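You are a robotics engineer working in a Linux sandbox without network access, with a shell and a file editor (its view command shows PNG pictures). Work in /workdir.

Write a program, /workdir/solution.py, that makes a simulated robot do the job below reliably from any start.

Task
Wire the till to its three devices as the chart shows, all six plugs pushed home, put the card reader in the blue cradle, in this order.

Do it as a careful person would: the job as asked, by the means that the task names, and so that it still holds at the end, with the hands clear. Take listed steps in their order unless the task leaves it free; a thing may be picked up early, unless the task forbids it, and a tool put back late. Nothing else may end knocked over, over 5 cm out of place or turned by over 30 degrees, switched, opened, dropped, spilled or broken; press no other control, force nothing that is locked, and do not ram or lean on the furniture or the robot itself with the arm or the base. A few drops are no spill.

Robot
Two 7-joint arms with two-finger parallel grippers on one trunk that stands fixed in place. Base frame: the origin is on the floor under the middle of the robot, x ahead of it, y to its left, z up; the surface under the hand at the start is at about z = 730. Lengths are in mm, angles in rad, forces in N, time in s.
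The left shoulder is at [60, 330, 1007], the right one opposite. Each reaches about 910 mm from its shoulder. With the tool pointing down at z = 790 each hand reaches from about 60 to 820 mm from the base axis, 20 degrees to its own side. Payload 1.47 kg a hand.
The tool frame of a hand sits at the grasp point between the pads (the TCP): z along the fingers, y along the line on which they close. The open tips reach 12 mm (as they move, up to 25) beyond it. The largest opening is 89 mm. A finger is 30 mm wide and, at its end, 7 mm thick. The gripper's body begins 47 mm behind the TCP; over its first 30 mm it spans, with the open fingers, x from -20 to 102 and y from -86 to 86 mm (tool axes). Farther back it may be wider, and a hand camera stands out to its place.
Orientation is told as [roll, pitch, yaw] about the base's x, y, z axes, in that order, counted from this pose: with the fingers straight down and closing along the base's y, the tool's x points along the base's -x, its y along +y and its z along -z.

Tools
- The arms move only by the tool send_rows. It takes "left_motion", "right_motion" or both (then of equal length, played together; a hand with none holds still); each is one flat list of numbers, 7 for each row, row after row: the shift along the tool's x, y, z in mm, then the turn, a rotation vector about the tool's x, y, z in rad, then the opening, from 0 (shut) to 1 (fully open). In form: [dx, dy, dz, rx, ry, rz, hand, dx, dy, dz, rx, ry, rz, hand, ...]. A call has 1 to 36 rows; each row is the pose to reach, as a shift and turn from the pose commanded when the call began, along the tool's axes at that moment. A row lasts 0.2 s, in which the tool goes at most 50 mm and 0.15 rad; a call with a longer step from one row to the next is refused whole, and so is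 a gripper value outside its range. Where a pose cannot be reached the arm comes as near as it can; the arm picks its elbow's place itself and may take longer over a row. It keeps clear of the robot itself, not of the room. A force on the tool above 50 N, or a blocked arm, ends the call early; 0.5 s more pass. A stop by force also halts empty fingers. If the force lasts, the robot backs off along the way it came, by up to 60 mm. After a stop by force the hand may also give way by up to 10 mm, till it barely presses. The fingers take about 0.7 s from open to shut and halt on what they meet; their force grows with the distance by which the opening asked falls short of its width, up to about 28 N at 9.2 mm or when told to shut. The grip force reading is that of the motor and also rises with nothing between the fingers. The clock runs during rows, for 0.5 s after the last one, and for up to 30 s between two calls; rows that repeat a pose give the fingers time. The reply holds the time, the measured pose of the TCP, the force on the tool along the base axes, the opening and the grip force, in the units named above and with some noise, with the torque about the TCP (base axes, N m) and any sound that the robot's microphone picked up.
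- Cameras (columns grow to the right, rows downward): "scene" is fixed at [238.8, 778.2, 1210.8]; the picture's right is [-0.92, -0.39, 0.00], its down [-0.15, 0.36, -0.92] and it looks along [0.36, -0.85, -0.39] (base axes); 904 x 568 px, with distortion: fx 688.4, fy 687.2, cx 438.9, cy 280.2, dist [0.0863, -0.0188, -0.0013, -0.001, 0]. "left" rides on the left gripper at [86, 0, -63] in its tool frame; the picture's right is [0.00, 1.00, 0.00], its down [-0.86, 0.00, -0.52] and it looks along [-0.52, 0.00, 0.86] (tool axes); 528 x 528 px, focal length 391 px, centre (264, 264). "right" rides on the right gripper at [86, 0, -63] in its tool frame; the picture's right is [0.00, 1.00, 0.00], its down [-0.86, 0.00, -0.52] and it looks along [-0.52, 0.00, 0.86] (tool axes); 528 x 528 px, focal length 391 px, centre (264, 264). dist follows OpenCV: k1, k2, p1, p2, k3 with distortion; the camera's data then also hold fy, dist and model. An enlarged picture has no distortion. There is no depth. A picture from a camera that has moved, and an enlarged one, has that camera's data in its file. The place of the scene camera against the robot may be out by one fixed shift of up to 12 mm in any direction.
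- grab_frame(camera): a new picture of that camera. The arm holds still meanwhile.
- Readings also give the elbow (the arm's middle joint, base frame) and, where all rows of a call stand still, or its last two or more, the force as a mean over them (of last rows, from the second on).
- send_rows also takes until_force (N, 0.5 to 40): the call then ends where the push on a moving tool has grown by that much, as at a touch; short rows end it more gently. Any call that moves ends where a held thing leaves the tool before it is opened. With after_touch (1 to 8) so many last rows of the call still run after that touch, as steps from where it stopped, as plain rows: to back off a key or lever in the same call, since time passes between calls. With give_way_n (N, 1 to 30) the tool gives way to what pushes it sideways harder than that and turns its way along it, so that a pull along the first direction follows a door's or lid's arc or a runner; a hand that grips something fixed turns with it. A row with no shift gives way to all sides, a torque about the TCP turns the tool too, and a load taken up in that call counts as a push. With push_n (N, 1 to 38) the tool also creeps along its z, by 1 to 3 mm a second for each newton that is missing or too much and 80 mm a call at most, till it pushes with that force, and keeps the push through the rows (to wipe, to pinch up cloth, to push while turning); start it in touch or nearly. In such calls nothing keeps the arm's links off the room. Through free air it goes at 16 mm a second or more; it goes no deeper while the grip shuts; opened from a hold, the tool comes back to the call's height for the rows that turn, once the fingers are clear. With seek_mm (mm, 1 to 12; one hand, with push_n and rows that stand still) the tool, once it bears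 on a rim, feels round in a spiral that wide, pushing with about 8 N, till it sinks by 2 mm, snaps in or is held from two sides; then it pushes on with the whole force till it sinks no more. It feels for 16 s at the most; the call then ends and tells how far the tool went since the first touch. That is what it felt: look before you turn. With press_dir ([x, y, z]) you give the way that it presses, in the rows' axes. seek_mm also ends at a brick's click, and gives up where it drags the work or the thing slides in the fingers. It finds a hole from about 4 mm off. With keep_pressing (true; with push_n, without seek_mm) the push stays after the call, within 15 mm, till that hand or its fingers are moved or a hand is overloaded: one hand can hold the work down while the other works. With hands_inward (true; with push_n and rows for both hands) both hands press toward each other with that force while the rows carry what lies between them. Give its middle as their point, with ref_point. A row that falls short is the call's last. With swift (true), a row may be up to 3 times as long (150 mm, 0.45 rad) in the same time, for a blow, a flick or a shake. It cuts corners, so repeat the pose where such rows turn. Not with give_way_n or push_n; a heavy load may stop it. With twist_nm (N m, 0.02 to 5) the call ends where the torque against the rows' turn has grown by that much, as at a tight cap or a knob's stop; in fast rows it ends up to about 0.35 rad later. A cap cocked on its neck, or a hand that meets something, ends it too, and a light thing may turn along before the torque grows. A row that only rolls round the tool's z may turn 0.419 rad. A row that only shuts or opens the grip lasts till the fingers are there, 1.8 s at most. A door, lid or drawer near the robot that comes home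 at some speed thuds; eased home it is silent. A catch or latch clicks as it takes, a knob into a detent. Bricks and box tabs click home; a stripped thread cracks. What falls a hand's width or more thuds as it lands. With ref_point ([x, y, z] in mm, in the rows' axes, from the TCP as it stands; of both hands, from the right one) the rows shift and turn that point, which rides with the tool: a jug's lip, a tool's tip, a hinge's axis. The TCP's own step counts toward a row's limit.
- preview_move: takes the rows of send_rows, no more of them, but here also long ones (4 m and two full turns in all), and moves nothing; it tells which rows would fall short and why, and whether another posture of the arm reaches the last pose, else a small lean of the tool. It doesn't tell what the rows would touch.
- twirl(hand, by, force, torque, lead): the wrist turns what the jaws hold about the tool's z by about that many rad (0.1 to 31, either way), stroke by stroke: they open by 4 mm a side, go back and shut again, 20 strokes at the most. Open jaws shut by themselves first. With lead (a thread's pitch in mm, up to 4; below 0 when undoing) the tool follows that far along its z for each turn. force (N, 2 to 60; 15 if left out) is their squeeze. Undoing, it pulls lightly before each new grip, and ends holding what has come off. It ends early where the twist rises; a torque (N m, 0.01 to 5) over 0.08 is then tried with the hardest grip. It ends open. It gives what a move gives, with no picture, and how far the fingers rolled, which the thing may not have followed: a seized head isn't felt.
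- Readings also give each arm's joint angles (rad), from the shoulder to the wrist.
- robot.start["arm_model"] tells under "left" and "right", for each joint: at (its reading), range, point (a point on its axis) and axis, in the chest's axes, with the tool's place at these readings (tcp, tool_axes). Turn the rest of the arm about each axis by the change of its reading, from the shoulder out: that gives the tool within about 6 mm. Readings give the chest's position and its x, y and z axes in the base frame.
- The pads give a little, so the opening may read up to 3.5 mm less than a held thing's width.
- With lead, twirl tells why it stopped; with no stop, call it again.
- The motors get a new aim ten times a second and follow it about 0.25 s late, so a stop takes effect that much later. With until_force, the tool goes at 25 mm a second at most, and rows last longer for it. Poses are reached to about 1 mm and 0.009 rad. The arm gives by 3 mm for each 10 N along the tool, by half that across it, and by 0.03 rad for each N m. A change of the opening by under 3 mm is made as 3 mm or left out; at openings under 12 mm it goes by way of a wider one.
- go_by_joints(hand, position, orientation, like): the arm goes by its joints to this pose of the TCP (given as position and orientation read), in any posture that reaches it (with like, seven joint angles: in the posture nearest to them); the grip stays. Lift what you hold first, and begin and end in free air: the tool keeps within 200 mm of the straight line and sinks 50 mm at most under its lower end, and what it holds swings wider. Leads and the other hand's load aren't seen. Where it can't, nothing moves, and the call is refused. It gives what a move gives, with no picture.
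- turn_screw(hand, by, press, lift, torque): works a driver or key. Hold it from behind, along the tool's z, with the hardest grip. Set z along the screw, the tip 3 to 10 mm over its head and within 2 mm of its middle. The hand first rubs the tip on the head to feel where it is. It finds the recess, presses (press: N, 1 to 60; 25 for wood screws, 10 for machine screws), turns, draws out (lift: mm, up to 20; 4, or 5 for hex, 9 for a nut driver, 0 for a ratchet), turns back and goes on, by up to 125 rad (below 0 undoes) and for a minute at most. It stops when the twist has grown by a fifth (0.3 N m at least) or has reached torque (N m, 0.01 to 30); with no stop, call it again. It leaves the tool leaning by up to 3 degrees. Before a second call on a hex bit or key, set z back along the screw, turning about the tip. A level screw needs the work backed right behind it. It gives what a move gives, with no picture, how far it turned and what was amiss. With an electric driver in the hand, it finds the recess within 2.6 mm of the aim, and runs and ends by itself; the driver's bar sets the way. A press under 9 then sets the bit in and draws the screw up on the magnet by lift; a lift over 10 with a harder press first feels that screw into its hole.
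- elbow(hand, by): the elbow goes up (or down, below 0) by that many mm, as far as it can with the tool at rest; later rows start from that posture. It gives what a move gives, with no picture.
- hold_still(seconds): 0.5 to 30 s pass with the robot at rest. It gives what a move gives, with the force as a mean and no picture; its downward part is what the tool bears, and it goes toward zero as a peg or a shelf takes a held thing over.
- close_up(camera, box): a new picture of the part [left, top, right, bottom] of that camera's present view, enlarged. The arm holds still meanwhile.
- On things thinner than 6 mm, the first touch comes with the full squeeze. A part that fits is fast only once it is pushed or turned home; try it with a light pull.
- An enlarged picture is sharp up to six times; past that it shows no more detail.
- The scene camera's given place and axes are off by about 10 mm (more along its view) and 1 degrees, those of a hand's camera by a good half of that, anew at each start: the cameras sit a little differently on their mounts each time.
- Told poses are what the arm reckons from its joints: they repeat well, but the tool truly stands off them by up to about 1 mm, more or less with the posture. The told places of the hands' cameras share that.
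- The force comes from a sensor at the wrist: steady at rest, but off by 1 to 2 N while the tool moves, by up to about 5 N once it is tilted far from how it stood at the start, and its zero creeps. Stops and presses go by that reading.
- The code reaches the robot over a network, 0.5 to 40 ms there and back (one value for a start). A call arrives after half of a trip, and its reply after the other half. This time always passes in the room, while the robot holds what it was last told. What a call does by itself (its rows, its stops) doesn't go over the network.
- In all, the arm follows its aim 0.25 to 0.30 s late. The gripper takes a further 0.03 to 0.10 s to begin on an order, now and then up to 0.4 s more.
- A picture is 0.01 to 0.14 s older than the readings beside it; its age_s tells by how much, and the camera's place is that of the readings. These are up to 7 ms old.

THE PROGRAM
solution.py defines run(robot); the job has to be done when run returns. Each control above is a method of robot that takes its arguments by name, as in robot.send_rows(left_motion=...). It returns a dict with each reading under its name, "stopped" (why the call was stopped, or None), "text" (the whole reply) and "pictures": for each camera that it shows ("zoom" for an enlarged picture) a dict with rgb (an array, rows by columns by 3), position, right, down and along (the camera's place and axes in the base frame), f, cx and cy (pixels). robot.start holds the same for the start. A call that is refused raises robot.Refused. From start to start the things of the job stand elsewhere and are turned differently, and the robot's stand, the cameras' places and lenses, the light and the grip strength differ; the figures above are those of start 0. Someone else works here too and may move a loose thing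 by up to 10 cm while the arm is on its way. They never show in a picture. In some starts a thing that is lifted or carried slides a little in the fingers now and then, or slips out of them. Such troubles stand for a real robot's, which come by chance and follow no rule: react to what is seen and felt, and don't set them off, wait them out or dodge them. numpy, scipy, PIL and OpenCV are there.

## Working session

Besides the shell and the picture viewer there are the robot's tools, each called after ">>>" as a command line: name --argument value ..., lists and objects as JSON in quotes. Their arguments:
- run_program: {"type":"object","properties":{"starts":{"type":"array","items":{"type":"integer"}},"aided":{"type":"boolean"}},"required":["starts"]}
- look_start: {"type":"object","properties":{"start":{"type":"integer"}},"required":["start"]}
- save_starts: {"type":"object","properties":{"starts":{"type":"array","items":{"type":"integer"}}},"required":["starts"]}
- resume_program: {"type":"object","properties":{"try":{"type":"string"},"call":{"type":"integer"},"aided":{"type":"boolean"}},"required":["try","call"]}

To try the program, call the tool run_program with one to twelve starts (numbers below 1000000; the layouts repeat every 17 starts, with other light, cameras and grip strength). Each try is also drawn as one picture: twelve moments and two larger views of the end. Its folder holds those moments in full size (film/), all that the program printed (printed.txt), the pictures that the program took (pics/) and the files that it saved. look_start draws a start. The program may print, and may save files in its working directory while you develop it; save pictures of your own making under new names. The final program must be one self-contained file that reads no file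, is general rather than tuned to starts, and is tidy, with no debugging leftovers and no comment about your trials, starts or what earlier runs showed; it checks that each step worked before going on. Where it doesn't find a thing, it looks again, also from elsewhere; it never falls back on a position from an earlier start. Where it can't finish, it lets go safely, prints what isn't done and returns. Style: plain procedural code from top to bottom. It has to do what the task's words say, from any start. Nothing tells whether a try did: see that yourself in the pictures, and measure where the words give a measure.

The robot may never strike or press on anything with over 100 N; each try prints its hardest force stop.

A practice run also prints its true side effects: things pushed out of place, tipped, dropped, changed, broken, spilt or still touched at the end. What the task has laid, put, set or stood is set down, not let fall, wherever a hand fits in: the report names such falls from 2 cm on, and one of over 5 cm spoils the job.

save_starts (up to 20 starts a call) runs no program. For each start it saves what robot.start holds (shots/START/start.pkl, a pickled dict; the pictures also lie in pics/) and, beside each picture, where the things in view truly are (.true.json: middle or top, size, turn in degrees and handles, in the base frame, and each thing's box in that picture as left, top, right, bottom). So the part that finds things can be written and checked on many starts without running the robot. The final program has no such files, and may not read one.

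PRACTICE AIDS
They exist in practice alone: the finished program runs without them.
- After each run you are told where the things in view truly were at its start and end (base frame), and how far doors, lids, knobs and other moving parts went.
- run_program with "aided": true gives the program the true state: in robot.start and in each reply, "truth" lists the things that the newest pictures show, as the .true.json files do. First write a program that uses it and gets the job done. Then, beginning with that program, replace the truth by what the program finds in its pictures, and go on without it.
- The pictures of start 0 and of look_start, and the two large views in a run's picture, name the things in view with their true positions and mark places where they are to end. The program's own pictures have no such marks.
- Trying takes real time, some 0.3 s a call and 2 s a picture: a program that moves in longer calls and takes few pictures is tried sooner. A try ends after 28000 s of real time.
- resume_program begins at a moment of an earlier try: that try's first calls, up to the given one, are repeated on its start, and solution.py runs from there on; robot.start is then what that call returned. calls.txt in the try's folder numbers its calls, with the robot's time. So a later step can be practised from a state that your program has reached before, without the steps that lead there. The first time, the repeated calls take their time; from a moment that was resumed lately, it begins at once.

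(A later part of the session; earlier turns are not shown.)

```bash
cd /workdir && ls && wc -l src/*.py && cat src/a_head.py src/b_arms.py src/c_camera.py
```

```text
build.sh
cal.py
cal005.pkl
crop_at.py
e1.py
e2.py
e3.py
e4.py
e5.py
e6.py
ed.py
endview.py
fails.py
fing005.pkl
fix_skew.py
fix_tidy.py
fix_tidy2.py
geo.py
hovers.pkl
inhand.pkl
inject.py
kin.py
lastscenes.py
lint.py
m.jpg
m1.jpg
m2.py
mont.py
mont2.py
o0.txt
o1.txt
o2.txt
pics
plan_before.txt
pstat.py
pulls.py
runs
scenes.pkl
shots
showlog.py
sol_debug.py
solution.py
solution_final_v10.py
solution_final_v9.py
src
src_v1
src_v10
src_v2
src_v3
src_v4
src_v5
src_v6
src_v7
src_v8
src_v9
sstat.py
start0
sumlog.py
t1.py
t10.py
t11.py
t12.py
t2.py
t20.py
t21.py
t22.py
t23.py
t24.py
t25.py
t26.py
t27.py
t28.py
t3.py
t30.py
t31.py
t32.py
t33.py
t34.py
t35.py
t4.py
t40.py
t5.py
t6.py
t7.py
t8.py
t9.py
t_cal.py
t_col.py
t_fing.py
t_fing2.py
t_fing3.py
t_plug.py
t_sock.py
tlib.py
tr.py
tstat.py
v
x1.py
x2.py
x3.py
x4.py
x5.py
xlib.py
  109 src/a_head.py
  138 src/b_arms.py
  116 src/c_camera.py
  123 src/d_sockets.py
  205 src/e_things.py
  232 src/f_scene.py
  104 src/g_a_grips.py
  190 src/g_b_order.py
  103 src/g_c_plugs.py
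  109 src/g_d_reader.py
  475 src/h_do.py
   47 src/y_debug.py
 1951 total
"""Wire the till to its printer, cradle and scanner, then lay the card reader in the cradle.

Lengths are in mm, angles in rad, forces in N. A pose is a pair (position, axes), with the
axes as the columns of a matrix. Plugs and the reader have x along their length and z up.
"""
import functools
import itertools
import random

import cv2
import numpy as np
from scipy import ndimage, sparse, special
from scipy.optimize import least_squares
from scipy.spatial.transform import Rotation

# The leads as the chart shows them: the device each one serves, its plugs and its sockets.
LEADS = {
    "blue": {"device": "printer", "width": 19.0, "tip": 9.0, "cable": 347.0, "hole": (13.1, 5.6), "corner": 0.1},
    "red": {"device": "cradle", "width": 15.0, "tip": 10.0, "cable": 347.0, "hole": (6.5, 6.5), "corner": 3.25},
    "yellow": {"device": "scanner", "width": 19.0, "tip": 13.0, "cable": 381.0, "hole": (13.1, 9.0), "corner": 0.1},
}
PLUG_LENGTH, PLUG_HEIGHT, PLUG_ROUNDING, SLEEVE_LENGTH, CABLE_HEIGHT = 30.0, 15.0, 3.3, 10.0, 4.0
# The devices stand in a row with their sockets toward the robot: mm to the left of the till's middle socket.
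SOCKET_ROW = {("blue", "printer"): 290.0, ("blue", "till"): 75.0, ("red", "till"): 0.0,
              ("yellow", "till"): -75.0, ("red", "cradle"): -215.0, ("yellow", "scanner"): -345.0}
SOCKETS = [socket for colour in LEADS for socket in SOCKET_ROW if socket[0] == colour]
SOCKET_HEIGHT, SOCKET_RIM = 24.0, 0.75
READER_SIZE = np.array([118.0, 56.0, 28.0])
# The room the devices take, from the table under the till's middle socket: depth, left, height (from, to).
DEVICE_BOXES = [
    (0, 200, -112, 112, 0, 49), (33, 200, -108, 108, 0, 133),                                   # till
    (0, 150, 235, 345, 0, 49), (28, 150, 237, 343, 0, 130),                                     # printer
    (0, 22, -258, -172, 0, 50), (0, 165, -257, -173, 0, 38), (154, 165, -257, -173, 0, 43),     # cradle
    (0, 92, -384, -306, 0, 47), (31, 97, -379, -311, 0, 141),                                   # scanner
]
# The goods at both ends of the free stretch of counter, and the boards that lean behind it.
BORDER_BOXES = [(-152, 1, -800, -544, 0, 27), (-122, -28, -800, -562, 0, 114), (-270, 200, 590, 800, 0, 70),
                (190, 330, -230, 260, 0, 270), (99, 300, -800, -408, 0, 80), (140, 300, -800, -408, 0, 330)]
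FREE_STRETCH = np.array([[-262.0, -545.0], [130.0, 590.0]])
POCKET = np.array([88.0, 0.0, 6.0])  # the floor of the cradle's pocket, from its socket

X, Y, Z = np.eye(3)
TOOL_DOWN = np.diag([-1.0, 1.0, -1.0])
SIDE = {"left": 1, "right": -1}
FULL_OPENING = 89.0
TRAVEL_HEIGHT = 225.0
MOST_STRAIN = 1.0
HOVER = 90.0
CARRY_FORCE, PUSH_FORCE = 5.5, 26.0
MAP_STEP = 2.0
CAMERA_PLACE = np.array([86.2, 0.0, -63.3])
CAMERA_AXES = np.array([[0, 1, 0], [-0.8556, 0, -0.5177], [-0.5177, 0, 0.8556]]).T
# Straight pieces of one open finger's outline in the tool frame; the other is its mirror image.
FINGER_EDGES = np.array([
    [[9.0, 44.4, 10.85], [-10.0, 44.4, 10.85]],
    [[-14.32, 44.4, 6.0], [-14.32, 44.4, -14.0]],
    [[15.4, 51.6, 10.0], [15.4, 51.6, 0.0]],
    [[15.4, 47.0, 11.0], [15.4, 49.5, 11.0]],
])

state = {}


# ---------------------------------------------------------------- geometry

def turned(yaw, pitch=0.0, roll=0.0):
    return Rotation.from_euler("xyz", [roll, pitch, yaw]).as_matrix()


def tool_axes(yaw, lean=0.0):
    """Fingers down, closing across the heading `yaw`, their tips leaning ahead by `lean`."""
    return turned(yaw, -lean) @ TOOL_DOWN


def heading(direction):
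    return float(np.arctan2(direction[1], direction[0]))


def unit(vectors):
    return vectors / (np.linalg.norm(vectors, axis=-1, keepdims=True) + 1e-9)


def compose(outer, inner):
    return outer[0] + outer[1] @ inner[0], outer[1] @ inner[1]


def inverse(pose):
    return -pose[1].T @ pose[0], pose[1].T


def shifted(pose, shift):
    return pose[0] + shift, pose[1]


def nudged(pose, step):
    """The pose after a shift and a turn along its own axes."""
    return compose(pose, (step[:3], cv2.Rodrigues(step[3:6])[0]))


def angle_between(axes, other):
    return float(np.linalg.norm(cv2.Rodrigues(axes.T @ other)[0]))


def box_distance(points, half, rounding=0.0):
    """Signed distance of points from a rounded box about the origin."""
    outside = np.abs(points) - half + rounding
    return np.linalg.norm(np.maximum(outside, 0), axis=-1) + np.minimum(outside.max(axis=-1), 0) - rounding


# ---------------------------------------------------------------- arms

def act(control, **arguments):
    state["reply"] = getattr(state["robot"], control)(**arguments)
    state["heard"] += "".join(line for line in state["reply"]["text"].splitlines() if line.startswith("heard"))
    trace(control, arguments)  #D
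    return state["reply"]


def tool_pose(hand):
    roll, pitch, yaw = state["reply"][hand + "_orientation"]
    return np.array(state["reply"][hand + "_position"], float), turned(yaw, pitch, roll) @ TOOL_DOWN


def grip_width(hand):
    return state["reply"][hand + "_gripper_width"]


def joint_angles(hand):
    return np.array(state["reply"][hand + "_joint angles"], float)


def arm_chain(hand, joints):
    """The tool's pose, and each joint's place and axis, at these joint angles."""
    start = state["robot"].start
    model = start["arm_model"][hand]
    place, axes = np.array(start["chest position"], float), np.array(start["chest axes"], float).T
    points, directions = [], []
    for point, axis, angle in zip(np.array(model["point"]), np.array(model["axis"]), joints - model["at"]):
        points.append(place + axes @ point)
        directions.append(axes @ axis)
        axes = axes @ cv2.Rodrigues(axis * angle)[0]
        place = points[-1] - axes @ point
    return (place + axes @ model["tcp"], axes @ np.array(model["tool_axes"]).T), np.array(points), np.array(directions)


def solve_arm(hand, pose, wrist):
    """Joint angles for a tool pose with the last joint near `wrist`, and how strained that posture is."""
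    model = state["robot"].start["arm_model"][hand]
    low, high = np.array(model["range"]).T
    azimuth = heading(pose[0] - model["point"][0])
    roll = np.pi + SIDE[hand] * (heading(np.cross(pose[1][:, 1], Z)) - azimuth)
    roll += 2 * np.pi * np.round((wrist - roll) / (2 * np.pi))
    joints = np.clip([-SIDE[hand] * azimuth, 0.4, 0.0, 1.8, 0.0, 1.3, roll], low, high)
    for _ in range(40):
        reached, points, directions = arm_chain(hand, joints)
        error = np.r_[pose[0] - reached[0], 300 * cv2.Rodrigues(pose[1] @ reached[1].T)[0].ravel()]
        slope = np.r_[np.cross(directions, reached[0] - points).T, 300 * directions.T]
        cramp = joints - np.clip(joints, low + 0.4, high - 0.4)
        strain = np.r_[0.5 * joints[2], 3 * cramp]
        easing = np.r_[0.5 * np.eye(7)[[2]], 3 * np.diag(cramp != 0), 0.5 * np.eye(7)]
        step = np.linalg.lstsq(np.r_[slope / 10, easing], np.r_[error / 10, -strain, np.zeros(7)], rcond=None)[0]
        joints = np.clip(joints + step / max(1.0, np.abs(step).max() / 0.4), low, high)
        if np.abs(step).max() < 0.004:
            break
    stretch = 2.5 * max(1.05 - joints[3], 0.0)
    return joints, np.linalg.norm(strain) + stretch if np.linalg.norm(error) < 2 else np.inf


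def path_strain(hand, poses, wrist):
    """The posture at the first pose and the worst strain along the poses."""
    first, worst = None, 0.0
    for pose in poses:
        joints, strain = solve_arm(hand, pose, wrist)
        first, worst, wrist = joints if first is None else first, max(worst, strain), joints[6]
        if worst > MOST_STRAIN:
            return first, np.inf
    return first, worst


def row_to(hand, pose):
    shift, axes = compose(inverse(tool_pose(hand)), pose)
    return np.r_[shift, cv2.Rodrigues(axes)[0].ravel()]


def move(hand, pose, opening=None, step=45.0, rest=0, **options):
    """A straight move of the tool, with the fingers going to `opening`; tells whether it got there."""
    if opening is not None:
        state["opening"][hand] = opening
    whole = row_to(hand, pose)
    count = int(np.clip(np.ceil(max(np.linalg.norm(whole[:3]) / step, np.linalg.norm(whole[3:]) / 0.12)), 1, 36 - rest))
    shares = [(row + 1) / count for row in range(count)] + [1.0] * rest
    rows = [float(value) for share in shares for value in (*(whole * share), state["opening"][hand] / FULL_OPENING)]
    reply = act("send_rows", **{hand + "_motion": rows}, **options)
    place, axes = tool_pose(hand)
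    return not reply["stopped"] and np.linalg.norm(place - pose[0]) < 4 and angle_between(axes, pose[1]) < 0.04


def set_fingers(hand, opening):
    state["opening"][hand] = opening
    act("send_rows", **{hand + "_motion": [0.0] * 6 + [opening / FULL_OPENING]})
    return grip_width(hand)


def overhead(pose):
    """The pose raised, and drawn back, to where the hand is over everything on the counter."""
    rise = max(state["table"] + TRAVEL_HEIGHT - pose[0][2], 0.0)
    return shifted(pose, np.array([-0.5 * rise, 0.0, rise]))


def swing(hand, pose, wrist=None):
    """Bring an empty hand to a pose from above, by its joints."""
    if tool_pose(hand)[0][2] < state["table"] + TRAVEL_HEIGHT - 10:
        move(hand, overhead(tool_pose(hand)))
    above, now = overhead(pose), joint_angles(hand)[6]
    postures = [solve_arm(hand, above, side) for side in ((-2.5, 2.5) if wrist is None else (wrist,))]
    joints = min(postures, key=lambda posture: posture[1] + 0.1 * abs(posture[0][6] - now))[0]
    orientation = Rotation.from_matrix(above[1] @ TOOL_DOWN).as_euler("xyz")
    for detour in (False, True):
        try:
            if detour:
                move(hand, (resting_place(hand), tool_pose(hand)[1]))
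            act("go_by_joints", hand=hand, position=above[0].tolist(), orientation=orientation.tolist(), like=joints.tolist())
            break
        except state["robot"].Refused:
            if detour:
                return False
    return move(hand, pose)


def resting_place(hand):
    return np.array([320.0, SIDE[hand] * 520.0, 1060.0])


def rest(hand):
    """Take a hand out of the way, without unwinding its wrist."""
    if np.linalg.norm(tool_pose(hand)[0] - resting_place(hand)) > 20:
        wrist = np.sign(joint_angles(hand)[6])
        swing(hand, (resting_place(hand), tool_axes(SIDE[hand] * (0.63 - 0.4 * wrist))), 2.5 * wrist)


def travel(hand, pose, wrist=None):
    """Bring an empty hand to a pose, fingers wide open, with the other hand out of its way."""
    rest("left" if hand == "right" else "right")
    state["busy"], state["opening"][hand] = hand, FULL_OPENING
    return swing(hand, pose, wrist)


# ---------------------------------------------------------------- cameras

def mounted(pose, fix):
    """A camera's told pose with its mounting error (mm, mrad) taken out."""
    return nudged(pose, np.r_[fix[:3], fix[3:6] / 1000])


def as_view(hand, picture):
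    left, _, right = np.linalg.svd(np.array([picture["right"], picture["down"], picture["along"]]).T)
    rgb = picture["rgb"].astype(np.float32)
    return {"hand": hand, "rgb": rgb, "grey": rgb.mean(axis=2), "redness": rgb[..., 0] - rgb[..., 1],
            "f": picture["f"], "centre": np.array([picture["cx"], picture["cy"]]) - 0.5,
            "told": (np.array(picture["position"], float), left @ right)}


def look(hand, spot=None, size=None):
    """A picture from a hand at rest; with `spot`, an enlarged one of `size` mm round that point."""
    act("hold_still", seconds=0.5)
    if spot is None:
        return as_view(hand, state["robot"].grab_frame(camera=hand)["pictures"][hand])
    lens = state["lens"][hand]
    pose = mounted(compose(tool_pose(hand), (CAMERA_PLACE, CAMERA_AXES)), state["camera_fix"][hand])
    limit = min(lens["rgb"].shape[:2])
    half = min(lens["f"] * size / 2 / np.linalg.norm(spot - pose[0]), limit / 2)
    middle = np.clip(pixels(lens, spot, pose), half, limit - half)
    box = np.round(np.r_[middle - half, middle + half]).clip(0, limit).tolist()
    return as_view(hand, state["robot"].close_up(camera=hand, box=box)["pictures"]["zoom"])


def looking_at(target, distance, elevation, yaw):
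    """The tool pose whose camera looks down at a point."""
    axes = tool_axes(yaw, np.arctan2(CAMERA_AXES[2, 2], -CAMERA_AXES[0, 2]) - elevation)
    return target - axes @ (distance * CAMERA_AXES[:, 2] + CAMERA_PLACE), axes


def camera_pose(view):
    return mounted(view["told"], state["camera_fix"][view["hand"]])


def pixels(view, points, pose=None):
    place, axes = pose or camera_pose(view)
    local = (points - place) @ axes
    return view["centre"] + view["f"] * local[..., :2] / np.maximum(local[..., 2:], 1.0)


def rays(view, spots):
    flat = (spots - view["centre"]) / view["f"]
    return unit(np.concatenate([flat, np.ones_like(flat[..., :1])], axis=-1) @ camera_pose(view)[1].T)


def along_sight(view, point, height):
    """The shift along the camera's line of sight that takes a point to this height."""
    sight = point - camera_pose(view)[0]
    return sight * (height - point[2]) / sight[2]


def sample(image, spots):
    spots = spots.astype(np.float32)
    return cv2.remap(image, spots[..., 0], spots[..., 1], cv2.INTER_LINEAR)


def in_picture(view, spots, margin=2):
    return np.all((spots >= margin) & (spots < np.array(view["rgb"].shape[1::-1]) - 1 - margin), axis=-1)


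def finger_outline(view, fix):
    """Ends and outward normals of the fingers' edges in the picture."""
    pose = mounted((CAMERA_PLACE, CAMERA_AXES), fix)
    ends = pixels(view, np.concatenate([FINGER_EDGES, FINGER_EDGES * [1, -1, 1]]), pose)
    inner = pixels(view, np.repeat([[3.0, 46.0, 0.0], [3.0, -46.0, 0.0]], len(FINGER_EDGES), axis=0), pose)
    normals = unit(ends[:, 1] - ends[:, 0])[:, ::-1] * [1, -1]
    return ends, normals * np.sign(np.sum(normals * (ends.mean(axis=1) - inner), axis=1))[:, None]


def rough_mounting(view, backdrop):
    """The camera's shift that puts the fingers' outline between dark and bright."""
    def contrast(fix):
        ends, normals = finger_outline(view, fix)
        outside, inside = (sample(backdrop, np.clip(ends + side * normals[:, None], 0, len(backdrop) - 1)) for side in (7, -7))
        return np.log((outside + 20) / (inside + 20)).sum()

    shifts = itertools.product(np.arange(-16.0, 17, 2), np.arange(-16.0, 17, 2), np.arange(-24.0, 25, 3))
    return max((np.r_[shift, np.zeros(4)] for shift in shifts), key=contrast)


def calibrate_camera(views):
    """Mounting error of a hand camera from where the open fingers stand in its pictures, or None."""
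    brightest = np.sort([view["grey"] for view in views], axis=0)[-2:].mean(axis=0)
    brightest = cv2.GaussianBlur(brightest, (0, 0), 0.7)
    fix = rough_mounting(views[0], cv2.GaussianBlur(brightest, (0, 0), 3.0))
    for reach in (16, 10, 6, 5):
        ends, normals = finger_outline(views[0], fix)
        steps = np.arange(-reach, reach, 0.25)
        found = []
        for edge, ((start, end), normal) in enumerate(zip(ends, normals)):
            lines = np.linspace(start, end, int(np.linalg.norm(end - start) / 2) + 2)[:, None] + steps[:, None] * normal
            profiles = sample(brightest, np.clip(lines, 0, len(brightest) - 1))
            slopes = ndimage.gaussian_filter1d(profiles, 2.5, axis=1, order=1)
            peaks = np.argmax(slopes / (ndimage.minimum_filter1d(profiles, 17, axis=1) + 15), axis=1)
            for line, slope, peak in zip(lines, slopes, peaks):
                if slope[peak] > 0.5 and 10 < peak < len(steps) - 11 and in_picture(views[0], line[peak], 4):
                    weights = np.maximum(slope[peak - 10:peak + 11] - 0.3 * slope[peak], 0)
                    found.append([edge, *(weights @ line[peak - 10:peak + 11] / weights.sum())])
        if len(found) < 30:
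            return None
        edges, spots = np.array(found)[:, 0].astype(int), np.array(found)[:, 1:]

        def misfit(trial):
            ends, normals = finger_outline(views[0], trial)
            across = np.sum((spots - ends[edges, 0]) * normals[edges], axis=1) - trial[6]
            return np.r_[across, trial / [4, 4, 8, 8, 8, 8, 0.2] * reach / 25]

        fix = least_squares(misfit, fix, loss="soft_l1", f_scale=reach / 25).x
    return fix[:6] if np.sum(np.abs(misfit(fix)) < 0.5) > 90 and np.abs(fix).max() < 45 else None
```

```bash
cd /workdir && cat src/d_sockets.py src/f_scene.py
```

```text
# ---------------------------------------------------------------- sockets

def socket_layers(colour, across, up, blur):
    """Shares of hole, rim and face at these offsets from a socket's middle."""
    lead = LEADS[colour]
    distance = box_distance(np.stack([across, up], axis=-1), np.array(lead["hole"]) / 2, lead["corner"])
    hole, within_rim = special.ndtr(-distance / blur), special.ndtr((SOCKET_RIM - distance) / blur)
    return np.stack([hole, within_rim - hole, 1 - within_rim], axis=-1)


def socket_patch(colour, step, margin):
    half = np.round((np.array(LEADS[colour]["hole"]) / 2 + margin) / step).astype(int)
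    return np.meshgrid(np.arange(-half[0], half[0] + 1) * step, np.arange(-half[1], half[1] + 1) * step)


def socket_templates(colour, step, blur, margin):
    """The socket's look on a dark, a grey and a light face."""
    layers = socket_layers(colour, *socket_patch(colour, step, margin), blur)
    return [(layers @ [0, 1, face]).astype(np.float32) for face in (0.1, 0.45, 1.1)]


def likeness(image, template, grain):
    """Normalised correlation round each pixel; contrast below `grain` counts for little."""
    size = template.shape[::-1]
    kernel = template - template.mean()
    spread = cv2.blur(image * image, size) - cv2.blur(image, size) ** 2
    product = cv2.filter2D(image, -1, kernel / np.linalg.norm(kernel))
    return product / np.sqrt(template.size * (np.maximum(spread, 0) + grain ** 2))


def face_grid(x, across, up):
    return np.stack(np.broadcast_arrays(x, across[None, :], up[:, None]), axis=-1)


def find_till(views):
    """Sweep an upright plane through the room for the till's three sockets; gives the middle one's place."""
    step = 1.25
    across, up = np.arange(-500, 760, step), np.arange(725, 785, step)
    templates = {colour: socket_templates(colour, step, 0.8, 4.0)[-1] for colour in LEADS}
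    best_score, best_place = 0.0, None
    for x in np.arange(520, 840, 3.0):
        scores = {colour: np.zeros((len(up), len(across))) for colour in LEADS}
        for view in views:
            seen = np.flatnonzero(in_picture(view, pixels(view, face_grid(x, across, up[[len(up) // 2]])))[0])
            if len(seen) > 40:
                part = slice(seen[0], seen[-1])
                strip = sample(view["grey"], pixels(view, face_grid(x, across[part], up)))
                for colour in LEADS:
                    scores[colour][:, part] += np.maximum(likeness(strip, templates[colour], 5.0), 0) ** 6
        together = np.prod([np.roll(scores[colour], -round(SOCKET_ROW[colour, "till"] / step), axis=1) for colour in LEADS], axis=0)
        row, column = np.unravel_index(together.argmax(), together.shape)
        if together[row, column] > best_score:
            best_score, best_place = together[row, column], np.array([x, across[column], up[row]])
    print('till', best_place, round(best_score ** (1 / 3), 2))  #D
    return best_place if best_score > 0.5 else None


def socket_misfit(view, colour, middle):
    """What a socket's pattern at this place leaves unexplained in a picture."""
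    across, up = socket_patch(colour, 0.2, 2.0)
    spots = pixels(view, middle + across[..., None] * Y + up[..., None] * Z)
    pixel = np.linalg.norm(middle - camera_pose(view)[0]) / view["f"]
    values = ndimage.map_coordinates(view["grey"], spots.reshape(-1, 2).T[::-1], order=1, mode="nearest", output=float)
    layers = socket_layers(colour, across, up, 0.1 + 0.7 * pixel).reshape(-1, 3)
    levels = np.linalg.lstsq(layers, values, rcond=None)[0]
    return (values - layers @ levels) / (np.linalg.norm(values - values.mean()) + 100)


def find_socket(views, colour, guess, depth_spread):
    """A socket's middle, within some mm of the guess, from the pictures that show it; or None."""
    step = 0.2
    offsets = np.arange(-16, 16, step)
    near = np.abs(offsets) < 7
    grid = face_grid(guess[0], guess[1] + offsets, guess[2] + offsets)
    shown, places = [], []
    for view in views:
        blur = 0.2 + 0.7 * np.linalg.norm(guess - camera_pose(view)[0]) / view["f"]
        face = sample(view["grey"], pixels(view, grid))
        scores = np.max([likeness(face, template, 3.0) for template in socket_templates(colour, step, blur, 2.0)], axis=0)
        scores *= near[:, None] & near & in_picture(view, pixels(view, grid), 10)
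        if scores.max() > 0.7:
            shown.append(view)
            places.append(grid[np.unravel_index(scores.argmax(), scores.shape)])
    if not shown:
        return None
    start = np.median(places, axis=0)

    def misfit(shift):
        return np.r_[np.concatenate([socket_misfit(view, colour, start + shift) for view in shown]), 0.03 * shift[0] / depth_spread]

    fit = least_squares(misfit, np.zeros(3), xtol=1e-3, ftol=1e-5, max_nfev=20)
    print('socket', colour, (start + fit.x).round(2), (start + fit.x - guess).round(2), len(shown), round(float(np.sqrt(2 * fit.cost / len(shown))), 2))  #D
    return start + fit.x


def find_devices():
    """Look along the counter with both hands, set their cameras right and find the row of sockets."""
    views = {hand: [] for hand in SIDE}
    for distance, elevation, reach in ((350, 0.68, 680), (300, 0.85, 720)):
        for hand in SIDE:
            for y, yaw in ((330, 0.15), (200, -0.3), (120, 0.2), (30, -0.35)):
                target = np.array([reach, 80 + SIDE[hand] * y, 780])
                travel(hand, looking_at(target, distance, elevation, SIDE[hand] * yaw))
                views[hand].append(look(hand))
            state["lens"][hand], state["camera_fix"][hand] = views[hand][0], calibrate_camera(views[hand])
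            print('fix', hand, np.round(state["camera_fix"][hand], 2))  #D
        if any(fix is None for fix in state["camera_fix"].values()):
            continue
        every = views["left"] + views["right"]
        middle = find_till(every)
        if middle is None:
            continue
        offsets = {colour: SOCKET_ROW[colour, "till"] * Y for colour in LEADS}
        found = {colour: find_socket(every, colour, middle + offsets[colour], 5.0) for colour in LEADS}
        if all(place is not None for place in found.values()):
            middle = np.mean([found[colour] - offsets[colour] for colour in LEADS], axis=0)
            state["origin"] = middle - SOCKET_HEIGHT * Z
            state["table"] = state["origin"][2]
            state["sockets"] = {socket: middle + offset * Y for socket, offset in SOCKET_ROW.items()}
            return True
    return False


# ---------------------------------------------------------------- what lies where

def fixed_boxes(extents):
    extents = np.array(extents, float)
    return [((state["origin"] + (low + high) / 2, np.eye(3)), (high - low) / 2) for low, high in zip(extents[:, ::2], extents[:, 1::2])]


def plug_box(colour, pose):
    half = np.array([PLUG_LENGTH + SLEEVE_LENGTH + LEADS[colour]["tip"], LEADS[colour]["width"], PLUG_HEIGHT]) / 2
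    return shifted(pose, pose[1][:, 0] * (LEADS[colour]["tip"] - SLEEVE_LENGTH) / 2), half


def seated_pose(socket):
    return state["sockets"][socket] - PLUG_LENGTH / 2 * X, np.eye(3)


def pocket_middle():
    return state["sockets"]["red", "cradle"] + POCKET + READER_SIZE[2] / 2 * Z


def loose_boxes(scene, but=None):
    things = scene["plugs"] + ([scene["reader"]] if scene["reader"] else [])
    return [thing["box"] for thing in things if thing is not but]


def obstacles(scene, but=None):
    seated = [plug_box(socket[0], seated_pose(socket)) for socket in state["seated"] if socket != (but or {}).get("socket")]
    return fixed_boxes(DEVICE_BOXES + BORDER_BOXES) + seated + loose_boxes(scene, but)


def distance_to(points, boxes):
    return min([box_distance((points - pose[0]) @ pose[1], half).min() for pose, half in boxes] + [1000.0])


def patch(pose, along, across, step=2.0):
    """Points of a rectangle in a thing's own level plane."""
    xs, ys = (np.linspace(*ends, int(abs(ends[1] - ends[0]) / step) + 2) for ends in (along, across))
    return pose[0] + np.stack(np.meshgrid(xs, ys, 0.0), axis=-1).reshape(-1, 3) @ pose[1].T


def map_cells(points):
    return np.round((points[..., :2] - state["origin"][:2] - FREE_STRETCH[0]) / MAP_STEP).astype(int)


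def on_map(layer, points):
    cells = map_cells(points)
    inside = np.all((cells >= 0) & (cells < layer.shape), axis=-1)
    cells = np.clip(cells, 0, np.array(layer.shape) - 1)
    return layer[cells[..., 0], cells[..., 1]] * inside


def rear(pose):
    return pose[0] - (PLUG_LENGTH / 2 + SLEEVE_LENGTH) * pose[1][:, 0]


def free_sockets(colour):
    return [socket for socket in SOCKETS if socket[0] == colour and socket not in state["seated"]]


def not_home():
    return [socket for socket in SOCKETS if socket not in state["seated"] or socket in state["ajar"]]


def top_view(y, back=170.0):
    """A picture from above the counter, at this place along the row."""
    place = state["origin"] + [-back, y, 320.0]
    place[0] = min(place[0], 540.0)
    hand = state["busy"] if abs(place[1]) < 40 else "left" if place[1] > 0 else "right"
    travel(hand, (place, TOOL_DOWN))
    view = look(hand)
    if hand not in state["wood"]:
        bare = table_grid(place[:2] - [60, 150], place[:2] + [120, 150], 4.0, 0.0)
        state["wood"][hand] = np.median(sample(view["rgb"], pixels(view, bare)).reshape(-1, 3), axis=0)
    return view


def plug_in_socket(view, socket):
    """The pose of the plug that sticks in a socket, or None."""
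    home = seated_pose(socket)
    pose, seen = fit_plug(view, socket[0], shifted(home, -X), np.diag([3.0, 1.0, 0.7, 0.03, 0.03, 0.03]))
    offset = pose[0] - home[0]
    print('  seated?', socket, offset.round(2), cv2.Rodrigues(pose[1])[0].ravel().round(3), seen) if seen else 0  #D
    in_place = np.all((offset > [-9, -7, -5]) & (offset < [13, 7, 5])) and angle_between(pose[1], home[1]) < 0.25
    return pose if seen > 0.45 and in_place else None


def askew(pose, limit):
    return abs(heading(pose[1][:, 0])) > limit


def note_socket(hand, socket):
    """Look closely at a socket, and note whether it holds a plug and whether that is home."""
    home = seated_pose(socket)[0]
    pose = plug_in_socket(look(hand, home, 80.0), socket)
    state["ajar"].pop(socket, None)
    if pose is None:
        state["seated"].discard(socket)
        state["snapped"].discard(socket)
    else:
        state["seated"].add(socket)
        if pose[0][0] < home[0] - 4:
            state["snapped"].discard(socket)
        if socket not in state["snapped"] or (askew(pose, 0.02) and state["repushes"].count(socket) < 2):
            state["ajar"][socket] = np.r_[pose[0][0], home[1:]], np.eye(3)
    return socket in state["seated"] and socket not in state["ajar"]


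def looks_changed(views, socket):
    """Whether the pictures from above cast doubt on what has been noted of a socket."""
    pose = plug_in_socket(min(views, key=lambda view: abs(view["told"][0][1] - state["sockets"][socket][1])), socket)
    return socket in state["seated"] if pose is None else socket not in state["seated"] or askew(pose, 0.045)


def inspect(sockets):
    for socket in sorted(sockets, key=lambda socket: SIDE[state["busy"]] * -SOCKET_ROW[socket]):
        home = seated_pose(socket)[0]
        hand = "left" if home[1] > 0 else "right"
        travel(hand, looking_at(home, 270, 0.9, 0.0))
        print('INSPECT', socket, hand)  #D
        note_socket(hand, socket)


def trace_cable(ease, start, ends):
    """The way from a point to the farthest of `ends` that keeps best to the easy cells of the map, in steps of 1 mm."""
    toll, columns = 1 / ease.ravel(), ease.shape[1]
    steps = {1: 1.0, columns - 1: np.sqrt(2), columns: 1.0, columns + 1: np.sqrt(2)}
    graph = sparse.diags([(toll[:-step] + toll[step:]) * length for step, length in steps.items()], list(steps))
    first, lasts = (np.ravel_multi_index(map_cells(points).T, ease.shape, mode="clip") for points in (start, np.array(ends)))
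    tolls, before = sparse.csgraph.dijkstra(graph, directed=False, indices=first, return_predecessors=True)
    way = [lasts[tolls[lasts].argmax()]]
    while way[-1] != first:
        way.append(before[way[-1]])
    points = ndimage.gaussian_filter1d(np.c_[np.unravel_index(way[::-1], ease.shape)] * MAP_STEP, 1.5, axis=0, mode="nearest")
    run = np.r_[0, np.cumsum(np.linalg.norm(np.diff(points, axis=0), axis=1))]
    points = np.stack([np.interp(np.arange(0, run[-1] + 1, 1.0), run, axis) for axis in points.T], axis=1)
    return state["origin"] + np.c_[points + FREE_STRETCH[0], np.full(len(points), 2.0)]


def unseen_plug(colour, mate, cable, ease):
    """A stand-in for a plug that was not made out, where the cable from its mate goes out of sight; or None."""
    pieces = ndimage.label(ndimage.binary_dilation(cable, iterations=5))[0]
    piece = cable & (pieces == on_map(pieces, rear(mate)))
    if piece.sum() < 100:
        return None
    course = trace_cable(ease, rear(mate), table_grid(*(state["origin"][:2] + FREE_STRETCH), MAP_STEP, 0.0)[piece])
    if len(course) < 80:
        return None
    pose = np.r_[course[-1, :2], state["table"] + PLUG_HEIGHT / 2], turned(heading(course[-1] - course[-40]))
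    return {"colour": colour, "pose": pose, "box": plug_box(colour, pose), "view": None, "score": 0.0}


def read_things(views, covers):
    """The reader and the loose plugs, each plug from the picture that shows it best."""
    low, high = state["origin"][:2] + FREE_STRETCH
    sightings = [(pose, abs(pose[0][1] - view["told"][0][1])) for view in views if (pose := find_reader(view))]
    pose = min(sightings, key=lambda sighting: sighting[1], default=[None])[0]
    if not_home() or (pose and np.linalg.norm(pose[0] - pocket_middle()) > 25):
        state["stowed"] = False
    scene = {"plugs": [], "reader": pose and {"pose": pose, "box": (pose, READER_SIZE / 2)}}
    covers = covers + loose_boxes(scene)
    for colour in LEADS:
        found = [dict(plug, view=view) for view in views for plug in find_plugs(view, colour, low, high, covers)]
        kept = []
        for plug in sorted(found, key=lambda plug: abs(plug["pose"][0][1] - plug["view"]["told"][0][1]) / 1000 - plug["score"]):
            if len(kept) < len(free_sockets(colour)) and all(np.linalg.norm(plug["pose"][0] - other["pose"][0]) > 14 for other in kept):
                kept.append(dict(plug, box=plug_box(colour, plug["pose"])))
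        scene["plugs"] += kept
    scene["missing"] = len(scene["plugs"]) + len(state["seated"]) < len(SOCKETS)
    return scene


def read_lead(scene, colour, shown, ease):
    """Give a lead's left plug the left socket, follow its cable and note what lies across it."""
    plugs = [plug for plug in scene["plugs"] if plug["colour"] == colour]
    ends = {socket: seated_pose(socket) for socket in state["seated"] if socket[0] == colour}
    known = list(ends.values()) + [plug["pose"] for plug in plugs]
    stand_in = unseen_plug(colour, known[0], shown[colour] > 0.5, ease) if len(known) == 1 else None
    if stand_in:
        plugs.append(stand_in)
        scene["plugs"].append(stand_in)
    for plug, socket in zip(sorted(plugs, key=lambda plug: -plug["pose"][0][1]), free_sockets(colour)):
        plug["socket"], plug["covered"], ends[socket] = socket, False, plug["pose"]
    scene["ends"] |= ends
    if len(ends) < 2:
        return
    left, right = (rear(ends[socket]) for socket in SOCKETS if socket in ends)
    course = scene["courses"][colour] = trace_cable(ease, left, [right])
    for other in set(LEADS) - {colour}:
        scene["covering"][colour, other] = np.sum(on_map(shown[other] - shown[colour], course).clip(0))
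        for plug in filter(lambda plug: plug["view"], plugs):
            axis = pixels(plug["view"], plug["pose"][0] + np.arange(-27, 21)[None, :, None] * plug["pose"][1][:, 0])
            if sample(tint(plug["view"], other)[1].astype(np.float32), axis).sum() > 2:
                plug["covered"] = True
                scene["covering"][colour, other] += 20


def read_scene(views):
    """The loose things, a map of the cables, each cable's course and which lies under which."""
    covers = obstacles({"plugs": [], "reader": None})
    scene = read_things(views, covers) | {"ends": {}, "courses": {}, "covering": {}}
    grid = table_grid(*(state["origin"][:2] + FREE_STRETCH), MAP_STEP, 2.0)
    nearest = np.argmin([np.abs(grid[..., 1] - view["told"][0][1]) + 1e4 * ~in_picture(view, pixels(view, grid)) for view in views], axis=0)

    def mapped(layer):
        return sum(layer(view) * (nearest == number) for number, view in enumerate(views))

    covered = mapped(lambda view: hidden(view, grid, covers + ([scene["reader"]["box"]] if scene["reader"] else []), 2.0)) > 0
    shown = {colour: mapped(lambda view: sample(tint(view, colour)[1].astype(np.float32), pixels(view, grid))) * ~covered
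             for colour in LEADS}
    coloured = sum(shown.values()) > 0.3
    scene["cables"] = coloured & (mapped(lambda view: hidden(view, grid, loose_boxes(scene), 2.0)) == 0)
    for colour in LEADS:
        ease = 0.03 + ndimage.gaussian_filter(shown[colour], 0.7) + 0.1 * (covered | coloured)
        ease[0] += 0.2
        read_lead(scene, colour, shown, ease)
    return scene


def survey():
    """Look the counter over from above, and from more places while something is missing."""
    places = [-330.0, -125.0, 260.0]
    views = [top_view(y) for y in (places if state["busy"] == "right" else places[::-1])]
    inspect([socket for socket in SOCKETS if looks_changed(views, socket)])
    scene = read_scene(views)
    for place in ((-480.0, 150.0), (-280.0, 130.0), (-145.0, 130.0), (30.0, 200.0), (175.0, 130.0), (420.0, 170.0)):
        if scene["missing"] or not (scene["reader"] or state["stowed"]):
            views.append(top_view(*place))
            scene = read_scene(views)
    show_scene(scene, views)  #D
    return scene
```

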